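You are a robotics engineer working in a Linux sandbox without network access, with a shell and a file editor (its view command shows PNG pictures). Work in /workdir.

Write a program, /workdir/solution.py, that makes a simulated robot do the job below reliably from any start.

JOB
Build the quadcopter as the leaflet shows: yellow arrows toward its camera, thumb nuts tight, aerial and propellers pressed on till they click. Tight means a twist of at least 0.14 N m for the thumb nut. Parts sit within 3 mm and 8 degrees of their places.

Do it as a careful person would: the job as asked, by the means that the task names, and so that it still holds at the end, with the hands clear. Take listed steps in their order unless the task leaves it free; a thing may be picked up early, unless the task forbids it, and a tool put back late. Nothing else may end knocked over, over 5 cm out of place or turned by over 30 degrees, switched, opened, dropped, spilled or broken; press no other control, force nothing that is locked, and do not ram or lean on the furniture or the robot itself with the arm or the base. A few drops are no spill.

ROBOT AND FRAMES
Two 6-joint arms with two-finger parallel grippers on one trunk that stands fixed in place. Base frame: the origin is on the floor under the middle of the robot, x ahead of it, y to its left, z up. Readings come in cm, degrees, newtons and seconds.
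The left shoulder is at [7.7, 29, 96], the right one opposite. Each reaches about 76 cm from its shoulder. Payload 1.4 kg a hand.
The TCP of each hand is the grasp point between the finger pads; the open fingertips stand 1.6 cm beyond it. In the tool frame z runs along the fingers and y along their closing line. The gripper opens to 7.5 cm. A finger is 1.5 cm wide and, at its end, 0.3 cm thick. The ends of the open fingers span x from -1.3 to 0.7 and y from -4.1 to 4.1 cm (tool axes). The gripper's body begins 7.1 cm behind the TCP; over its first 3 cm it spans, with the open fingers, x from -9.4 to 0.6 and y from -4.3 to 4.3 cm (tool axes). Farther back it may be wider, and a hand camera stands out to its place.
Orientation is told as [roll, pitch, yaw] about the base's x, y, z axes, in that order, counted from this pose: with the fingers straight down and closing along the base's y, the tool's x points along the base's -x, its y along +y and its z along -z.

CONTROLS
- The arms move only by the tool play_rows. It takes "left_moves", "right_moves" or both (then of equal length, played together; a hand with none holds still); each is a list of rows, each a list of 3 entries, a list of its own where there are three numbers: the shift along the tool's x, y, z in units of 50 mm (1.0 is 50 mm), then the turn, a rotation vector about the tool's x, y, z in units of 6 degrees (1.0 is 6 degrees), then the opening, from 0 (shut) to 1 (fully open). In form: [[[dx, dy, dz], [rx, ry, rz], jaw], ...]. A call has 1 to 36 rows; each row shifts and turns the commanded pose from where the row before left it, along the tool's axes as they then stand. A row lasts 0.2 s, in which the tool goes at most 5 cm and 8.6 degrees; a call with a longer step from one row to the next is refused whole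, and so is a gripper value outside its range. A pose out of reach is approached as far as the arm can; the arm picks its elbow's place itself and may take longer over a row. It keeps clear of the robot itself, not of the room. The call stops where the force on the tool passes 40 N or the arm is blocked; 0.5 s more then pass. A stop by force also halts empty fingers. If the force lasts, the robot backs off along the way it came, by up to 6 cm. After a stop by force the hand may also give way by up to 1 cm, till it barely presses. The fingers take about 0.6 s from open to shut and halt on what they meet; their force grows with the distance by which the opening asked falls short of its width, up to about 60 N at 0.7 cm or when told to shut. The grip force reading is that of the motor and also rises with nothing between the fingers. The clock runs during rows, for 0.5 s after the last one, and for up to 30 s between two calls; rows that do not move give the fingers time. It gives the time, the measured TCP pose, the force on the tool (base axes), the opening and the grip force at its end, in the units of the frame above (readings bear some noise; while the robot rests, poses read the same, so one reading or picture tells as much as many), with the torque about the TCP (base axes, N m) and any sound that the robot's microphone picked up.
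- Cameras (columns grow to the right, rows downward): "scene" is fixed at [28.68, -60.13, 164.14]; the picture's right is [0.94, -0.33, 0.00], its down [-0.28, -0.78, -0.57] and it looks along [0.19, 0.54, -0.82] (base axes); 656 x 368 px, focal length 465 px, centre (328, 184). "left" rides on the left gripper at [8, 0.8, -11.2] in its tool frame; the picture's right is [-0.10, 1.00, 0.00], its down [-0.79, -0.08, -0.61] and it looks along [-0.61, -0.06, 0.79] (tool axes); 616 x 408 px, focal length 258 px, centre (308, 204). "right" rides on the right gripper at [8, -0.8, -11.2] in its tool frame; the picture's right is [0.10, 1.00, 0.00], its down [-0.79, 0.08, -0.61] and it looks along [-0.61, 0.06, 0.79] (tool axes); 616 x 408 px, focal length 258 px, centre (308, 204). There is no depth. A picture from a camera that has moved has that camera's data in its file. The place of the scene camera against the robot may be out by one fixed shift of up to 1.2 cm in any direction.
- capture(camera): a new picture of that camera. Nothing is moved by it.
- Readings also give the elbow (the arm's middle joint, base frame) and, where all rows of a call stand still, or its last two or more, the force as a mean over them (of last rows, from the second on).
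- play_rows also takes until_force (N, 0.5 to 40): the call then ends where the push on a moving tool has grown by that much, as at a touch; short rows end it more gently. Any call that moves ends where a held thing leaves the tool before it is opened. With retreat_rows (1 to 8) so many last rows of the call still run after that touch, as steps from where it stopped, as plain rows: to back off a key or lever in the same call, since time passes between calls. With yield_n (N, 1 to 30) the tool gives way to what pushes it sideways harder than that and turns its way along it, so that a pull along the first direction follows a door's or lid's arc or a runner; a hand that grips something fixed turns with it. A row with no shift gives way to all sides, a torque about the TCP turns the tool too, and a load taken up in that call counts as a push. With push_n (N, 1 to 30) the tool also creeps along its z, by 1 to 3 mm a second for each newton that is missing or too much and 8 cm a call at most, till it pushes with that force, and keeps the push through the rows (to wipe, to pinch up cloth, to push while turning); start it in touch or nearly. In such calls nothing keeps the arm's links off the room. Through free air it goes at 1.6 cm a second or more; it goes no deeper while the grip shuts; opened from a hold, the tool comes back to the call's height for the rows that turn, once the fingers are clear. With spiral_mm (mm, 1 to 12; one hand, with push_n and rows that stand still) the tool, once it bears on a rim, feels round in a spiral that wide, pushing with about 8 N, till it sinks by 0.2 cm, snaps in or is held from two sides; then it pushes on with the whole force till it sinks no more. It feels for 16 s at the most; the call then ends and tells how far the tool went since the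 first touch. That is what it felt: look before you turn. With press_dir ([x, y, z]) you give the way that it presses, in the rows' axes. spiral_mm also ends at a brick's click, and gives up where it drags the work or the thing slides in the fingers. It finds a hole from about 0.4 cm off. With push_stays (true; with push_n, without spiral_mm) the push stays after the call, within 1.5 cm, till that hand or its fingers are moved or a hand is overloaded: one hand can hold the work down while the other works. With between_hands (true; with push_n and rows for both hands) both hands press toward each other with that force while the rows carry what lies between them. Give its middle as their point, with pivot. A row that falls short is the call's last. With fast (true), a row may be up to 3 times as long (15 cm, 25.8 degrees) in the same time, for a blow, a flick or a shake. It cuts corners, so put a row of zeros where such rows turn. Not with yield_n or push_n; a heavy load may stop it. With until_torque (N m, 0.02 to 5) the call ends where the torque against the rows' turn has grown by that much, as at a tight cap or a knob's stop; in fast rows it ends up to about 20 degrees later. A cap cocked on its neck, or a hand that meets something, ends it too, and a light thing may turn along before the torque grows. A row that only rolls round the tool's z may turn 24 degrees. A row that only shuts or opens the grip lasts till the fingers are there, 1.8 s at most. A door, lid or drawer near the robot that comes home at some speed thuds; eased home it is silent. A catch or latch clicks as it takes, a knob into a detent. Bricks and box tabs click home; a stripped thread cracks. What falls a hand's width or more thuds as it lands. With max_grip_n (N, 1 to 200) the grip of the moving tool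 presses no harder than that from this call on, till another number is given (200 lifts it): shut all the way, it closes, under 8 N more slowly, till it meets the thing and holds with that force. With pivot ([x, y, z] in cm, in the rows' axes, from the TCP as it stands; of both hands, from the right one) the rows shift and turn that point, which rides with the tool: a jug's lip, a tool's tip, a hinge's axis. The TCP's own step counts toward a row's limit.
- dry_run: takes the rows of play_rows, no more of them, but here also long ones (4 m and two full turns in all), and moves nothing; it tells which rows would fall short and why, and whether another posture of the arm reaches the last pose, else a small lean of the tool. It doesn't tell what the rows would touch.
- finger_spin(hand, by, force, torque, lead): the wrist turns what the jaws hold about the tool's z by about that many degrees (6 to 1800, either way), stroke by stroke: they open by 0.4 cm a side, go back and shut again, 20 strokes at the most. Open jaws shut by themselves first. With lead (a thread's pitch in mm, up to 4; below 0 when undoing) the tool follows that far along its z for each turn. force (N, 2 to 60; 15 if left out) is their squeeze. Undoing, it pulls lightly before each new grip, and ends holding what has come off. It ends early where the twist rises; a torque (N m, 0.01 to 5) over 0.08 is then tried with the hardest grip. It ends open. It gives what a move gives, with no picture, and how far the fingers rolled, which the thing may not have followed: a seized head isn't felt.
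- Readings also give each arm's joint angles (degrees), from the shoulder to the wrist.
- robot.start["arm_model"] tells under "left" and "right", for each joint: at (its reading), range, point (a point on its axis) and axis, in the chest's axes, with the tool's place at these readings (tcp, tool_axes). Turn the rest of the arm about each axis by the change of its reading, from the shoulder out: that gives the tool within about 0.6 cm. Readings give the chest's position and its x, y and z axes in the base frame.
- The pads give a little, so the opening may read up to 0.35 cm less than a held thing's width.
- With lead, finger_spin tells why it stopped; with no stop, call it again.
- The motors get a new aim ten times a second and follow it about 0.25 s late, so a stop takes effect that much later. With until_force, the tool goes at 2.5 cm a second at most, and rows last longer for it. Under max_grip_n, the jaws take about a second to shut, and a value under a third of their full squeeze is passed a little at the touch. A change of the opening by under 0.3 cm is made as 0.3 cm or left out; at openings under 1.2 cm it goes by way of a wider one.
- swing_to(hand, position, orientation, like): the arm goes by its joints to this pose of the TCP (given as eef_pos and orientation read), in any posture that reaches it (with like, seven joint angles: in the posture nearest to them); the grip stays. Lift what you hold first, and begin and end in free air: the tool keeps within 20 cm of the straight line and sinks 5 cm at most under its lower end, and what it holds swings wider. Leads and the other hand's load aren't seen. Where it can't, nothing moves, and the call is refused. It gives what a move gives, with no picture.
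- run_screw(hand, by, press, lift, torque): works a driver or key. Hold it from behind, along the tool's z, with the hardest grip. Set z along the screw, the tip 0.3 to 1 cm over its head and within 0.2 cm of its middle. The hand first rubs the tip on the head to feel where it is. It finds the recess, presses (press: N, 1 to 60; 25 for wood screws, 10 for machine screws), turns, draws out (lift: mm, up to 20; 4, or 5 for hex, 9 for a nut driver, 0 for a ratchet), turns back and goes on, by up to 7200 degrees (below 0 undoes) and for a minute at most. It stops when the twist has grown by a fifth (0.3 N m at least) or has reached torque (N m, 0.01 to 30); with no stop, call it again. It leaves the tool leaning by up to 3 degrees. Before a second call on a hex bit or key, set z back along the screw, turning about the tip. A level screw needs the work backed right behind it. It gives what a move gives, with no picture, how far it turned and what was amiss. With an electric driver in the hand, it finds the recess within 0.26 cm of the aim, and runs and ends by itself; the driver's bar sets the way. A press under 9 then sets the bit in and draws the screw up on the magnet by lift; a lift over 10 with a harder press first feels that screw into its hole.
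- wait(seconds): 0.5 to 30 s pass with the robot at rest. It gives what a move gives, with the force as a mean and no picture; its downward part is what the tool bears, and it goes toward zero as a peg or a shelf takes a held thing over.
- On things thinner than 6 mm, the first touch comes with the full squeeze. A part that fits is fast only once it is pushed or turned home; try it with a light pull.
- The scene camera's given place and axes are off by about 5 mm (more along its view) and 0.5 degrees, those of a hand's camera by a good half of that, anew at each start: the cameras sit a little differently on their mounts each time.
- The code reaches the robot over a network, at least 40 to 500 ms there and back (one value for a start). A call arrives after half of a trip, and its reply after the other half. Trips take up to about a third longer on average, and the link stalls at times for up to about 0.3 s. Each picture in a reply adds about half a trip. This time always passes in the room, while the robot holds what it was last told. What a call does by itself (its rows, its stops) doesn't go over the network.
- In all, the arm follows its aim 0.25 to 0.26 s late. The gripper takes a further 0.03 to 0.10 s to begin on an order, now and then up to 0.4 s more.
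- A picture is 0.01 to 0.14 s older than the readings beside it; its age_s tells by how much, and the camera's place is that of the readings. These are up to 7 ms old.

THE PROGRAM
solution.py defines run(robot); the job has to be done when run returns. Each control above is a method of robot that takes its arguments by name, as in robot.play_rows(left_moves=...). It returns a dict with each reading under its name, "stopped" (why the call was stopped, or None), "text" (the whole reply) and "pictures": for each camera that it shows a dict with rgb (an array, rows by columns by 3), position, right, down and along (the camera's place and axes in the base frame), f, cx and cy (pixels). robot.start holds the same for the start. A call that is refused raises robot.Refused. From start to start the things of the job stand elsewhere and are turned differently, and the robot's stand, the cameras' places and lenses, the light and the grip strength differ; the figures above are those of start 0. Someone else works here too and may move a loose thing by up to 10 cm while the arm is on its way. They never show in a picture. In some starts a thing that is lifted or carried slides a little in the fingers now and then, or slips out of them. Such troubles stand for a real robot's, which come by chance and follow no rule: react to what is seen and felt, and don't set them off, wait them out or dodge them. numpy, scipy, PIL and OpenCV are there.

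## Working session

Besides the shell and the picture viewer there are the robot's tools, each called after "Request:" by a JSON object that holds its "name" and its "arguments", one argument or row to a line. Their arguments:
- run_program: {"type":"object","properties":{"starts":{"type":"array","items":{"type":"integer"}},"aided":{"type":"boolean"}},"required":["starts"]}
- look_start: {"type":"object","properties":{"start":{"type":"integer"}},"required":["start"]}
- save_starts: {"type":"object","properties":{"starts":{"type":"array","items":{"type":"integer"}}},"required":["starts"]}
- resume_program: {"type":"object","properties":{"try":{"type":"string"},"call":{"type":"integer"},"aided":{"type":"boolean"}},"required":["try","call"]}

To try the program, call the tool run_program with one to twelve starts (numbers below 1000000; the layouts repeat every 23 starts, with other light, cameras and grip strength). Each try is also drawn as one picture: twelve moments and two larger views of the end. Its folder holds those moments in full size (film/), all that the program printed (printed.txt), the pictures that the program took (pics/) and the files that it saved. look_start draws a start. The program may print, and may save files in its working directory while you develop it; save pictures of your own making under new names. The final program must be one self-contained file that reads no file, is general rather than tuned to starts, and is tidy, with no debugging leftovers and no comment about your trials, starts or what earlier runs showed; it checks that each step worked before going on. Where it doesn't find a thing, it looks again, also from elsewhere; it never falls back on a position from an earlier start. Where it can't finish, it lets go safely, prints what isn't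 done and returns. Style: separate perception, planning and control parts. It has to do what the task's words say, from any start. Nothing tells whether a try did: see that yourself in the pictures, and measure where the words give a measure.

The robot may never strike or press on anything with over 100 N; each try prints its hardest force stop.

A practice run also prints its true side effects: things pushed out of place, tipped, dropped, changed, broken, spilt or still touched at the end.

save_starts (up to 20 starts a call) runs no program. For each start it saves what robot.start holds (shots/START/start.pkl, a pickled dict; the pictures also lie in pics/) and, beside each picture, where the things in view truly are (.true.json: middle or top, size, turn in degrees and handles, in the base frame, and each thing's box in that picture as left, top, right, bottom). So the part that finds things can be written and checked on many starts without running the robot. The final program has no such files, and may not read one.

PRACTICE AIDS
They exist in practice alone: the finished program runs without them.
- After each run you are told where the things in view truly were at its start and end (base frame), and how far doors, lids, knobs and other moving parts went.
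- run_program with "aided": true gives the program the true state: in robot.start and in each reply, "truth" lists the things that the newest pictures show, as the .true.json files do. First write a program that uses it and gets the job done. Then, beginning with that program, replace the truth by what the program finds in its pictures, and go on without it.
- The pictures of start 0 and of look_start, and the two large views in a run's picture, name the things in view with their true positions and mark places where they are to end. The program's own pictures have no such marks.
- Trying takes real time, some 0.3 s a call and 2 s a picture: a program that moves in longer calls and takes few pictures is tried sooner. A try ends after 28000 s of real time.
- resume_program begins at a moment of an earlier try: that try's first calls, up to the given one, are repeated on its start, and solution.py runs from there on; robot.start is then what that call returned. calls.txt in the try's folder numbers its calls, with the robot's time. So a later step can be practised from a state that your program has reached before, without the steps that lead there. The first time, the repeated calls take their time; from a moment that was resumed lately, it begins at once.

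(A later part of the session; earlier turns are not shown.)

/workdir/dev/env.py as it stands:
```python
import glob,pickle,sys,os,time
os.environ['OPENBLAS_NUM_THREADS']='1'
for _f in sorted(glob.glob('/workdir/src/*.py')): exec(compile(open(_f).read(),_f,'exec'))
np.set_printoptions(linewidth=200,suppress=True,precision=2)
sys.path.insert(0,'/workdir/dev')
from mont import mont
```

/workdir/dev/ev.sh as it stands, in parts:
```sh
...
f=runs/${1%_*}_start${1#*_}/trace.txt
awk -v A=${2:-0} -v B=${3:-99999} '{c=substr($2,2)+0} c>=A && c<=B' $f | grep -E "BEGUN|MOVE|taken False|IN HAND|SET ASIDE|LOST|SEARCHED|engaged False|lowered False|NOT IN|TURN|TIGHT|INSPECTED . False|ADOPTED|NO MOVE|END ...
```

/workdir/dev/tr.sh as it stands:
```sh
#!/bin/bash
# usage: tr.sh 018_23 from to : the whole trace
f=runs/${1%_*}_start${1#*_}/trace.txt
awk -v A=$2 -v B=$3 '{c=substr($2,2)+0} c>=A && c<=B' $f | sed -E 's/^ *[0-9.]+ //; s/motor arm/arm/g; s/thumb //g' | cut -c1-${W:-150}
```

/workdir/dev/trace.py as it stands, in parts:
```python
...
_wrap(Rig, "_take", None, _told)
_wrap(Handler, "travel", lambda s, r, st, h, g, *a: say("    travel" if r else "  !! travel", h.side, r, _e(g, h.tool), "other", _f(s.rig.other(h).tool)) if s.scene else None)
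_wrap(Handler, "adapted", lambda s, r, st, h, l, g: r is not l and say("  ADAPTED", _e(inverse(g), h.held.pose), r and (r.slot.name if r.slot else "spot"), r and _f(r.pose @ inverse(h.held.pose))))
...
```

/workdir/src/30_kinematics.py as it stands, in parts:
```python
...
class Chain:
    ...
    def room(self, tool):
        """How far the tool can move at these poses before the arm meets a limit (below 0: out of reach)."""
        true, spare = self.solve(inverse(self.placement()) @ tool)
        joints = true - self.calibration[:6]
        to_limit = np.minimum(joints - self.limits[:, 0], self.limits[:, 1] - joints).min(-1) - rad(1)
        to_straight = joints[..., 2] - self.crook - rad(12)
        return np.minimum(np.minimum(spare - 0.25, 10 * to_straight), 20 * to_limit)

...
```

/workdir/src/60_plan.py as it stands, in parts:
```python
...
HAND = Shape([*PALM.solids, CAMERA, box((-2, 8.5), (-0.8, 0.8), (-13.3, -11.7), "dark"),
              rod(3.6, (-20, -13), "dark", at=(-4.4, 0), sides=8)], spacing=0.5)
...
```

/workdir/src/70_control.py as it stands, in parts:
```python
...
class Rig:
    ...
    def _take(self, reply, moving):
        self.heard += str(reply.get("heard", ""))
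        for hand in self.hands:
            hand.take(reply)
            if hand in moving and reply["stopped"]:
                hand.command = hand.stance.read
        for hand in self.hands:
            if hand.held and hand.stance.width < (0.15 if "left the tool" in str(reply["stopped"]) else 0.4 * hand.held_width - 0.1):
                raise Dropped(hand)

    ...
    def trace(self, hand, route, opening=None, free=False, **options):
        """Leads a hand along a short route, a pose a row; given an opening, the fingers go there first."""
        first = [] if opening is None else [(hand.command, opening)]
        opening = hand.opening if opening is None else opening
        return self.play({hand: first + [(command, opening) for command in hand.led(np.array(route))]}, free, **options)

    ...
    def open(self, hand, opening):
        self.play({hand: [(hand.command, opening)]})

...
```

```bash
cd /workdir && cat > dev/sum.py <<'E'
# sum.py run : one compact line of events for each start
import re,sys,glob
for f in sorted(glob.glob(f'/workdir/runs/{sys.argv[1]}_start*/trace.txt')):
    n=f.split('start')[1].split('/')[0]
    if sys.argv[2:] and n not in sys.argv[2:]: continue
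    out=[]
    for l in open(f):
        m=re.match(r'\s*([\d.]+) #(\d+) (.*)',l)
        if not m: continue
        t,c,s=m.groups();s=s.strip()
        if s.startswith('MOVE'):
            w=s.split();k=''.join(x[0] for x in re.match(r'MOVE (.*?) (left|right) \(',s).group(1).split());k={'s':'sp','a':'aer','tn':'nut','cd':'deck','pb':'brd','oma':'arm','bma':'arm'}.get(k,k)
            out.append(f' {k}{"~" if " spot " in s else ""}@{c}')
        elif 'taken False' in s: out.append('x')
        elif s.startswith('FITTED'): out.append('+')
        elif s.startswith('TIGHT'): out.append('T' if 'True' in s else 't')
        else:
            for key,sym in (('engaged False','E'),('lowered False','W'),('NOT IN','N'),('SET ASIDE','A'),('LOST','L'),('IN HAND','h'),('NO MOVE',' NM'),('!! travel','V'),('left the tool','D'),('passed its limit','F'),('out of reach','R'),('RELOCATED','M'),('END',f' END{float(t):.0f}')):
                if key in s: out.append(sym)
    s=''.join(out);s=re.sub(r'( \w+~?)@(\d+)(\+T?)(?= )',r'\1\3',s)
    print(n,s[:int(__import__('os').environ.get('W',700))])
E
W=620 python3 dev/sum.py 018 28 29 30 31 32 34
```

```text
28  sp~@36 brd~@54 arm@73Lx arm+ arm~@112 arm~@129 arm~@149 arm+ brd~@193 arm+ arm~@237 arm+ brd+ sp+ sp@354W+ sp+ sp@465hWhWA sp+ deck+ nut@608E+DtttT nut@998x nut@1000x nut+T nut+T nut@1391x nut@1393hN nut@1421Lx NM NM NM NM NM END2672
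29  aer~@36x arm@48x arm@50h+ arm~@92x arm~@94 arm+ arm+ arm~@167 arm+ brd+ sp+ sp@291WWA sp+ sp@371W+ sp~@448 sp~@466 sp+ deck+ nut@549+ttT nut+T nut@973Lx nut+T nut@1124LN nut@1160hEEA nut@1331N nut@1358x nut@1360EEA nut@1530EEA nut@1698EEA nut@1865h+LNt NM NM NM NM NMV END3214
30  arm+ arm~@62 arm+ arm+ arm~@135 arm+ brd+ sp+ sp@260W+ sp+ sp@357WLN NM NM NM NM NM END785
31  arm+ arm~@64L arm~@92 arm~@109 arm~@126 arm+ arm~@172 arm+ arm~@227 arm~@244 arm+ brd~@298 brd+ sp+ sp+ sp+ sp+ deck+ nut@523+tttt nut+T nut@1087+tDttDt nut@1217N nut@1258x nut@1264N nut@1294x nut@1296EEAV nut@1474Vx nut@1478Vx nut@1482Vx nut@1486Lx nut@1543LN nut@1592Lx NM NM NM NM NM END3464
32  arm+ arm~@62x arm~@73 arm@91x arm@97x arm@103x arm@109x arm+ arm+ arm~@170 arm@189x arm+ NM NM NM gp~@330 brd~@347 brd+ sp@402hW+ sp+ sp+ sp@541N sp@596x sp+ deck+ nut+T nut@917+tT nut@1171+tttt NM NM END2220
34  sp~@36 arm@54x arm+ aer~@94x arm~@100h aer~@121 arm+ arm+ arm~@190 arm@209x arm+ brd@244EAh brd+ sp+ sp@383W+ sp@447W+ sp@540WWA sp+ deck~@659Lx deck~@670Lx deck~@681x deck~@687Lx deck~@698Lx deck~@710Lx deck~@721Lx deck~@732Lx deck~@743Lx deck~@754Lx deck~@765Lx deck~@776x deck~@782Lx deck~@793Lx deck~@804D deck~@833Lx deck~@844x deck~@850x deck~@856x deck~@862x deck~@868x deck~@874x deck~@880 deck+ nut+T nut+T nut@1377+FLNt nut@1480EEA nut@1646EEA nut@1817EEA nut@1992EEA nut@2164N NM NM NM NM NM END3744
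```

```bash
cd /workdir && W=112 dev/tr.sh 018_25 384 417 | grep -vE "glide|travel|ADAPT" | sed -E 's/ fix .*//' | head -24; python3 dev/show.py 018_25 386:0,0,0.5,3 387:0,0,0.5,3 390:0,0,0.5,3 391:0,0,0.5,3 403:0,0,0.5,3 404:0,0,0.5,3 2>&1 | tail -1; grep -E "^(38[5-9]|39[0-9]|40[0-5]) " runs/018_start25/calls.txt | grep capture | awk '{printf "%s ",$1}'
```

```text
#387 taken True w 1.17/1.27 [-2.8 -0. 1.1 0.2 1.9 -0.2]
#391 measure [0.29] [ 1.8 -0.1 -1.9 -0.4 9.5 0.5]
#395 measure [0.31] [-0.1 -0.1 0.4 0.2 3. -0.1]
#398 measure [0.3] [ 0.2 -0. 0.2 0.1 -0.2 -0.1]
#401 press 5 3 part [-1.9 1.3 -5.5 0.2 0.5 -0.4] F [ 0.8 -1. 2.7] 
#401 engaged True
#402 press 10 2 part [-1. -2.5 18.2 -0.4 0.3 -0.3] F [-6.3 3.9 12.1] 
#404 measure [0.27] [-0.4 -0. 0.8 0.2 0.1 -0.2]
#405 press 21 2 part [ 0.2 0.8 1.1 -0.3 0.2 -0.1] F [-4.1 1.8 3.7] 
#406 press 9 3 part [ 0.4 0. 18.8 -0.2 -0. -0.2] F [-8.3 6.7 12. ] 
#408 measure [0.3] [ 0.1 0. -1.1 -0.3 2.1 0.5]
#409 press 21 3 part [-0.7 -0.8 1.9 0. 0.2 -0.4] F [-3.8 2.7 3.7] 
#410 press 9 4 part [ 0.3 -0.6 19.8 -0.4 -0. -0.4] F [-4.3 3. 12.1] 
#412 measure [0.28] [ 0.4 0.5 0.4 -0.5 0. -0.1]
#413 press 21 4 part [-0.5 -1.6 1.5 -0.2 0.1 -0.6] F [-5.1 4. 5.5] 
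#414 press 9 5 part [-0.3 -1.8 18.6 -0.3 0.1 -0.3] F [-5.4 4.4 12.4] 
#416 measure [0.31] [ 0.1 -0. 0.3 0.1 0.1 -0.1]
#417 press 21 5 part [ 0.2 -0.7 1.2 -0. 0.3 -0.4] F [0.1 1.5 5.6] 
#417 lowered False [ 0.2 -0.7 20. -0. 0.3 -0.4]
StopIteration
387 390 391 394 395 397 398 403 404 
```

```bash
cd /workdir && python3 dev/show.py 018_25 387:0,0,0.8,2.6 390:0,0,0.8,2.6 391:0,0,0.8,2.6 397:0,0,0.8,2.6 398:0,0,0.8,2.6 404:0,0,0.8,2.6 2>&1 | tail -1; python3 -c "
import cv2;im=cv2.imread('/tmp/m.png');cv2.imwrite('/tmp/m.png',cv2.resize(im,None,fx=.8,fy=.8,interpolation=cv2.INTER_AREA))"; sed -n 1,171p src/45_fit.py
```

```text
# ======================================================================= perception: fitting shapes

class Body:
    """A shape in the scene. Its pose is in the base frame, or in the tool's if a hand carries it."""

    def __init__(self, shape, at, carrier=None, kind=None):
        self.shape, self.pose, self.carrier, self.kind, self.failures = shape, at, carrier, kind, 0

    @property
    def middle(self):
        return apply(self.pose, self.shape.middle)

    def belief(self, shift_spread, turn_spread, mean=None):
        """That the body is about at this pose, or where it is: at its middle, or at the TCP if it is carried.

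        The spreads are in cm and degrees, for all or for each of the axes in which the pose is given.
        """
        mean = self.pose if mean is None else mean
        rates = adjoint(mean if self.carrier else moved(mean, -apply(mean, self.shape.middle)))
        information = np.diag(np.r_[np.ones(3) * shift_spread, np.ones(3) * rad(turn_spread)] ** -2.0)
        return mean, rates.T @ information @ rates

    def seen_at(self, view):
        return view.stances[self.carrier].tool @ self.pose if self.carrier else self.pose


def hand_bodies(stance):
    fingers = [Body(shape, shift(y=side * stance.width / 2), stance.side) for shape, side in zip(FINGERS, (1, -1))]
    return fingers + [Body(PALM, np.eye(4), stance.side)]


class Stage:
    """The bodies that one view may show, the hands among them, for casting its rays."""

    def __init__(self, view, bodies):
        self.view = view
        self.bodies = list(bodies) + [body for stance in view.stances.values() for body in hand_bodies(stance)]
        self.poses = np.array([body.seen_at(view) for body in self.bodies])
        towards = np.array([apply(at, body.shape.middle) for at, body in zip(self.poses, self.bodies)]) - view.eye
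        self.distances, self.bearings = norm(towards, axis=1), unit(towards)
        self.radii = np.array([body.shape.radius for body in self.bodies])
        share = self.radii / self.distances
        self.cones = np.where(share < 1, np.sqrt(np.maximum(1 - share ** 2, 0)), -1)

    def cast(self, pixels, farthest=np.inf, without=None):
        """For the rays through pixels: the range, the body's number, the material and the normal met."""
        rays, count = self.view.rays(pixels), len(pixels)
        ranges, met = np.full(count, np.inf), np.full(count, -1)
        materials, normals = np.zeros(count, int), np.tile(Z, (count, 1))
        within = (rays @ self.bearings.T >= self.cones) & (self.distances - self.radii < farthest)
        for k in np.flatnonzero(within.any(0)):
            if self.bodies[k] is without:
                continue
            rows, shape, at = np.flatnonzero(within[:, k]), self.bodies[k].shape, self.poses[k]
            found, faces = shape.cast(apply(inverse(at), self.view.eye), rays[rows] @ at[:3, :3])
            nearer = found < ranges[rows]
            rows, faces = rows[nearer], faces[nearer]
            ranges[rows], met[rows] = found[nearer], k
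            materials[rows], normals[rows] = shape.materials[faces], shape.normals[faces] @ at[:3, :3].T
        return ranges, met, materials, normals


class Outline:
    """Points on the edges of a body that a view shows, and where across them the picture has an edge."""
    STEP = 0.5

    def __init__(self, stage, body, reach):
        view, shape = stage.view, body.shape
        number = stage.bodies.index(body)
        at = stage.poses[number]
        self.view, self.body = view, body
        self.offsets = np.arange(-reach, reach + 0.01, self.STEP)
        facing = (shape.normals @ apply(inverse(at), view.eye) > shape.levels)[shape.edge_faces]
        rows = np.flatnonzero((facing[:, 0] != facing[:, 1]) | (facing[:, 0] & shape.edge_creases))
        pixels, depths = view.project(apply(at, shape.edge_points[rows]))
        rows = rows[view.covers(pixels, 3) & (depths > 3)]
        self.rows = rows[:0]
        if len(rows) < 4:
            return
        points = apply(at, shape.edge_points[rows])
        along = (view.pixel_rates(points) @ (shape.edge_tangents[rows] @ at[:3, :3].T)[..., None])[..., 0]
        covered = np.cumsum(np.minimum(norm(along, axis=1) * shape.edge_lengths[rows], 2.5))
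        spacing = max(2.5, covered[-1] / 400)
        picked = np.flatnonzero(np.diff(np.floor(covered / spacing), prepend=0) > 0)
        rows, points, across = rows[picked], points[picked], unit(along[picked, ::-1] * [1, -1])
        pixels, distances = view.project(points)[0], norm(points - view.eye, axis=1)
        flanks = stage.cast(np.vstack([pixels - 0.9 * across, pixels + 0.9 * across]))
        ranges, met, materials, normals = [np.stack(np.split(values, 2)) for values in flanks]
        own = (met == number) & (np.abs(ranges - distances) < 0.15 + 0.02 * distances)
        hidden = (met != number) & (ranges < distances - 0.3)
        plain = (materials[0] == materials[1]) & (np.sum(normals[0] * normals[1], 1) > 0.8)
        shown = own.any(0) & ~hidden.any(0) & ~plain
        self.rows, self.pixels, self.across = rows[shown], pixels[shown], across[shown]
        self.materials = materials[:, shown]
        if len(self.rows):
            self._measure()

    def _measure(self):
        """Finds the colour steps across the edges, and rates them by the materials on their two sides."""
        reach = self.offsets[-1] + 1.5
        line = np.arange(-reach, reach + 0.01, self.STEP)
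        colours = self.view.colours(self.pixels[:, None] + line[:, None] * self.across[:, None])
        size = norm(colours[:, 5:-1] - colours[:, 1:-5], axis=2)
        before, here, after = size[:, :-2], size[:, 1:-1], size[:, 2:]
        bend = np.minimum(before - 2 * here + after, -1e-6)
        self.places = self.offsets[1:-1] + self.STEP * np.clip((before - after) / (2 * bend), -1, 1)
        first, second = [shares(colours, materials[:, None]) for materials in self.materials]
        self.clear = self.materials[0] != self.materials[1]
        contrast = np.clip((first - second)[:, 1:-7] - (first - second)[:, 7:-1], 0.04, 1)
        alike = np.where(self.materials[0, :, None] == MIXED, 0.4, 0.6 * first[:, 1:-7] * first[:, 7:-1])
        self.ratings = ((here >= before) & (here > after)) * here ** 2 / (here ** 2 + 0.2 ** 2)
        self.ratings *= np.where(self.clear[:, None], contrast, alike)

    def misses(self, tolerance):
        """The body's edge points, how far the picture's edges lie from them, and the trust in each."""
        points = apply(self.body.seen_at(self.view), self.body.shape.edge_points[self.rows])
        drift = np.sum((self.view.project(points)[0] - self.pixels) * self.across, 1)
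        gaps = self.places - drift[:, None]
        shares = self.ratings * np.exp(-0.5 * (gaps / tolerance) ** 2)
        total = shares.sum(1)
        return points, np.sum(shares * gaps, 1) / (total + 1e-9), total / (total + 0.15)

    def equations(self, tolerance):
        """Normal equations for a small motion of the body against the lens, in the base frame."""
        points, gaps, trust = self.misses(tolerance)
        pull = np.sum(self.view.pixel_rates(points) * self.across[..., None], 1)
        rates = np.hstack([pull, np.cross(points, pull)])
        weighted = rates.T * trust * np.where(self.clear, 1, 0.3) / max(tolerance, 0.8) ** 2
        return weighted @ rates, weighted @ gaps


class Fit:
    """Moves the unknowns till the edges of the free bodies and the marks lie on those of the pictures."""

    def __init__(self, views, bodies, unknowns, marks=()):
        self.views, self.bodies, self.unknowns = views, bodies, unknowns
        self.marks = list(dict.fromkeys([*unknowns.beliefs, *marks]))
        self.outlines = []

    def run(self, *reaches):
        """Each reach is how many pixels from the expected edges one round searches."""
        for reach in reaches:
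            stages = [Stage(view, self.bodies) for view in self.views]
            outlines = [Outline(stage, body, reach) for stage in stages for body in self.marks]
            self.outlines = [outline for outline in outlines if len(outline.rows) >= 4]
            for tolerance in np.geomspace(reach / 2, max(reach / 8, 0.7), 5):
                self._step(tolerance)
        return self

    def _rates(self, outline):
        """The motion of an outline's body against the lens, for each unknown."""
        view, body = outline.view, outline.body
        links = [(view.stance, -adjoint(view.stance.tool)), (body, adjoint(body.seen_at(view)))]
        if body.carrier:
            links.append((view.stances[body.carrier], adjoint(view.stances[body.carrier].tool)))
        if self.unknowns.chains:
            links.append((view.stance.chain, -view.stance.lens_rates()))
            if body.carrier:
                links.append((view.stances[body.carrier].chain, view.stances[body.carrier].tool_rates()))
        return self.unknowns.rates(links)

    def _step(self, tolerance):
        normal, right = np.zeros((self.unknowns.size,) * 2), np.zeros(self.unknowns.size)
        for outline in self.outlines:
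            (square, pull), rates = outline.equations(tolerance), self._rates(outline)
            used = np.flatnonzero(rates.any(0))
            normal[np.ix_(used, used)] += rates[:, used].T @ square @ rates[:, used]
            right += rates.T @ pull
        self.unknowns.solve(normal, right)
```

```bash
cd /workdir; ls; wc -l src/*.py; cat src/70_control.py
```

```text
build.sh
dev
hist
pics
runs
shots
solution.py
src
start0
   224 src/10_geometry.py
   263 src/20_parts.py
   177 src/30_kinematics.py
   195 src/40_views.py
   171 src/45_fit.py
   291 src/50_find.py
   114 src/55_scene.py
   618 src/60_plan.py
   203 src/70_control.py
   488 src/80_job.py
  2744 total


# ==================================================================================== control: arms

class Dropped(Exception):
    """The part that a hand held has left its fingers."""


def twist_between(a, b):
    """The shift and the rotation vector from pose a to pose b, in the base frame."""
    return np.r_[b[:3, 3] - a[:3, 3], rotvec(b[:3, :3] @ a[:3, :3].T)]


def twisted(at, twist):
    return pose(Rotation.from_rotvec(twist[3:]).as_matrix() @ at[:3, :3], at[:3, 3] + twist[:3])


class Hand:
    """One arm: its newest readings, what it was last told, and the part that it holds.

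    Each joint stays behind its command by its friction, in the sense of its last turn, and by its sag.
    """
    FRICTION = rad([0.06, 0.42, 0.1, 0.1, 0.12, 0.09])

    def __init__(self, start, side):
        self.side, self.chain, self.opening, self.stance = side, Chain(start, side), FULL_OPENING, None
        self.take(start)
        self.command, self.sag = self.stance.read, np.zeros(6)
        self.held = self.grip = self.held_width = None

    @property
    def tool(self):
        return self.stance.tool

    @property
    def part_pose(self):
        return self.tool @ self.held.pose

    def take(self, reply):
        side, fix = self.side, self.stance.fix if self.stance else np.eye(4)
        self.stance = Stance(self.chain, read_pose(reply, side), read_joints(reply, side), reply[side + "_width"], fix)
        self.twist = reply[side + "_moment"][2]
        self.readings = [reply[side + name] for name in ("_eef_pos", "_orientation", "_joint angles")]

    def hold_belief(self, spread):
        """That the held part lies flat and midway between the pads, and may have slid so far along them."""
        slid = self.held.pose @ self.grip
        mean = nudge(offset(np.eye(4), slid) * [1, 0, 1, 0, 1, 0]) @ inverse(self.grip)
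        return self.held.belief((spread, 0.05, spread), (1.2, 15 * spread, 1.2), mean)

    def commands_for(self, route):
        """The poses to tell the arm so that its tool truly follows the route."""
        return self.chain.command_for(self.chain.reachable(route @ inverse(self.stance.fix)))

    def led(self, route, forces=0.0, aslant=False):
        """The commands for a route that make up for sag and friction, and press the held part down with these forces."""
        commands = self.commands_for(route)
        joints, sense, senses = self.chain.solve(commands)[0], np.zeros(6), []
        for step in np.diff(joints, axis=0, prepend=[self.chain.solve(self.stance.read)[0]]):
            sense = np.clip(sense + step / (0.2 * self.FRICTION), -1, 1)
            senses.append(sense)
        ahead = joints + self.sag + np.array(senses) * self.FRICTION
        if self.held:
            ahead += np.reshape(forces, (-1, 1)) * self.chain.lead(joints, self.held.pose[:3, 3], aslant)
        return self._turned(commands, joints, self.chain.within_limits(ahead, rad(0.4), rad(7)))

    def _turned(self, poses, joints, other_joints):
        return self.chain.forward(other_joints)[0] @ inverse(self.chain.forward(joints)[0]) @ poses

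    def strays(self):
        """Whether the tool rests farther from its command than sag and friction account for."""
        miss = offset(self.command, self.stance.read)
        return norm(miss[:3]) > 2 or norm(miss[3:]) > rad(3)

    def learn(self, before, commands):
        """Takes in how far the joints have come to rest from where a free move should have left them."""
        expected = self.chain.solve(before)[0]
        for joints in self.chain.solve(np.array(commands))[0] - self.sag:
            expected = np.clip(expected, joints - self.FRICTION, joints + self.FRICTION)
        self.sag += 0.75 * np.clip(expected - self.chain.solve(self.stance.read)[0], -rad(1.5), rad(1.5))


class Rig:
    """Sends rows to both hands, takes pictures and keeps the readings."""
    ROWS = 36

    def __init__(self, robot):
        self.robot, self.heard = robot, ""
        self.hands = [Hand(robot.start, side) for side in SIDES]

    def hand(self, side):
        return self.hands[SIDES.index(side)]

    def other(self, hand):
        return self.hands[hand is self.hands[0]]

    def play(self, moves, free=False, **options):
        """Plays lists of (commanded pose, opening) for one hand or both; tells why it was stopped, if it was."""
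        before = {hand: hand.stance.read for hand in moves}
        rows = {hand.side: self._rows(hand, steps) for hand, steps in moves.items()}
        count = max(map(len, rows.values()))
        for own in rows.values():
            own += [[[0, 0, 0], [0, 0, 0], own[-1][2]]] * (count - len(own))
        size = math.ceil(count / math.ceil(count / self.ROWS))
        told = ""
        for first in range(0, count, size):
            reply = self.robot.play_rows(**{side + "_moves": own[first:first + size] for side, own in rows.items()}, **options)
            self._take(reply, moves)
            if reply["stopped"]:
                for hand in [] if "until_torque" in options else moves:
                    self.regain(hand)
                return reply["stopped"]
            told += reply["text"]
        for hand, steps in moves.items():
            if f"{hand.side} hand out of reach" in told:
                self.regain(hand)
            elif free and not hand.strays():
                hand.learn(before[hand], [command for command, _ in steps])
        return None

    def regain(self, hand):
        """Ends any doubt about a hand's command by sending the arm to where it is."""
        position, orientation, joints = hand.readings
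        hand.command = hand.stance.read
        with contextlib.suppress(self.robot.Refused):
            self._take(self.robot.swing_to(hand=hand.side, position=position, orientation=orientation, like=joints), [hand])

    def _take(self, reply, moving):
        self.heard += str(reply.get("heard", ""))
        for hand in self.hands:
            hand.take(reply)
            if hand in moving and reply["stopped"]:
                hand.command = hand.stance.read
        for hand in self.hands:
            if hand.held and hand.stance.width < (0.15 if "left the tool" in str(reply["stopped"]) else 0.4 * hand.held_width - 0.1):
                raise Dropped(hand)

    @staticmethod
    def _rows(hand, steps):
        rows = []
        for target, opening in steps:
            way = offset(hand.command, target)
            for command in blend(hand.command, target, max(1, math.ceil(max(norm(way[:3]) / 4.9, norm(way[3:]) / rad(8.5))))):
                step = offset(hand.command, command)
                rows.append([(step[:3] / 5).tolist(), (step[3:] / rad(6)).tolist(), float(min(opening / FULL_OPENING, 1))])
                hand.command, hand.opening = command, opening
        return rows

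    def follow(self, routes):
        """Moves hands along routes through free air, each to end with its opening; tells whether all went well."""
        moves = {}
        for hand, (route, opening) in routes.items():
            hand.stance.fix = np.eye(4)
            commands = hand.commands_for(route)
            moves[hand] = [(command, hand.opening if k < 2 else opening) for k, command in enumerate([*commands, commands[-1]])]
        if self.play(moves, free=True):
            return False
        astray = [hand for hand in moves if hand.strays()]
        for hand in astray:
            self.regain(hand)
        return not astray

    def trace(self, hand, route, opening=None, free=False, **options):
        """Leads a hand along a short route, a pose a row; given an opening, the fingers go there first."""
        first = [] if opening is None else [(hand.command, opening)]
        opening = hand.opening if opening is None else opening
        return self.play({hand: first + [(command, opening) for command in hand.led(np.array(route))]}, free, **options)

    def glide(self, hand, target, speed=0.8, free=True):
        """Moves a hand straight to a near target, by up to so many cm a row and easing out."""
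        way = twist_between(hand.tool, target)
        count = math.ceil(max(norm(way[:3]), 12 * norm(way[3:])) / speed + 1.2)
        shares = 1 - (1 - np.arange(1, count + 1) / count) ** 1.6
        return self.trace(hand, [twisted(hand.tool, share * way) for share in shares], free=free)

    def settle(self, hand, target, level=0.06, height=0.12, tries=4):
        """Glides to a target till the readings put the TCP that near to it; tells whether they do."""
        for attempt in range(tries + 1):
            miss = twist_between(hand.tool, target)
            if norm(miss[:2]) < level and abs(miss[2]) < height and norm(miss[3:]) < rad(0.6):
                return True
            if attempt == tries or self.glide(hand, target):
                return False

    def press(self, hand, poses, forces, aslant=False):
        """Takes the held part through these poses while it presses down with these forces."""
        return self.play({hand: [(command, 0) for command in hand.led(np.array(poses) @ inverse(hand.held.pose), forces, aslant)]})

    def regrip(self, hand, tools, opening):
        """Opens a hand that is at one of these poses, takes it back through them to the first, and shuts it."""
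        nearest = np.argmin(angle_between(tools[:, :3, 1], hand.tool[:3, 1]))
        self.trace(hand, tools[nearest::-1], opening, free=True)
        self.shut(hand, rows=1)

    def shut(self, hand, gently=False, rows=4):
        self.play({hand: [(hand.command, 0)] * rows}, max_grip_n=20 if gently else 200)

    def open(self, hand, opening):
        self.play({hand: [(hand.command, opening)]})

    def look(self, *hands):
        stances = {hand.side: hand.stance for hand in self.hands}
        return [View(self.robot.capture(camera=hand.side)["pictures"][hand.side], hand.side, stances) for hand in hands]
```

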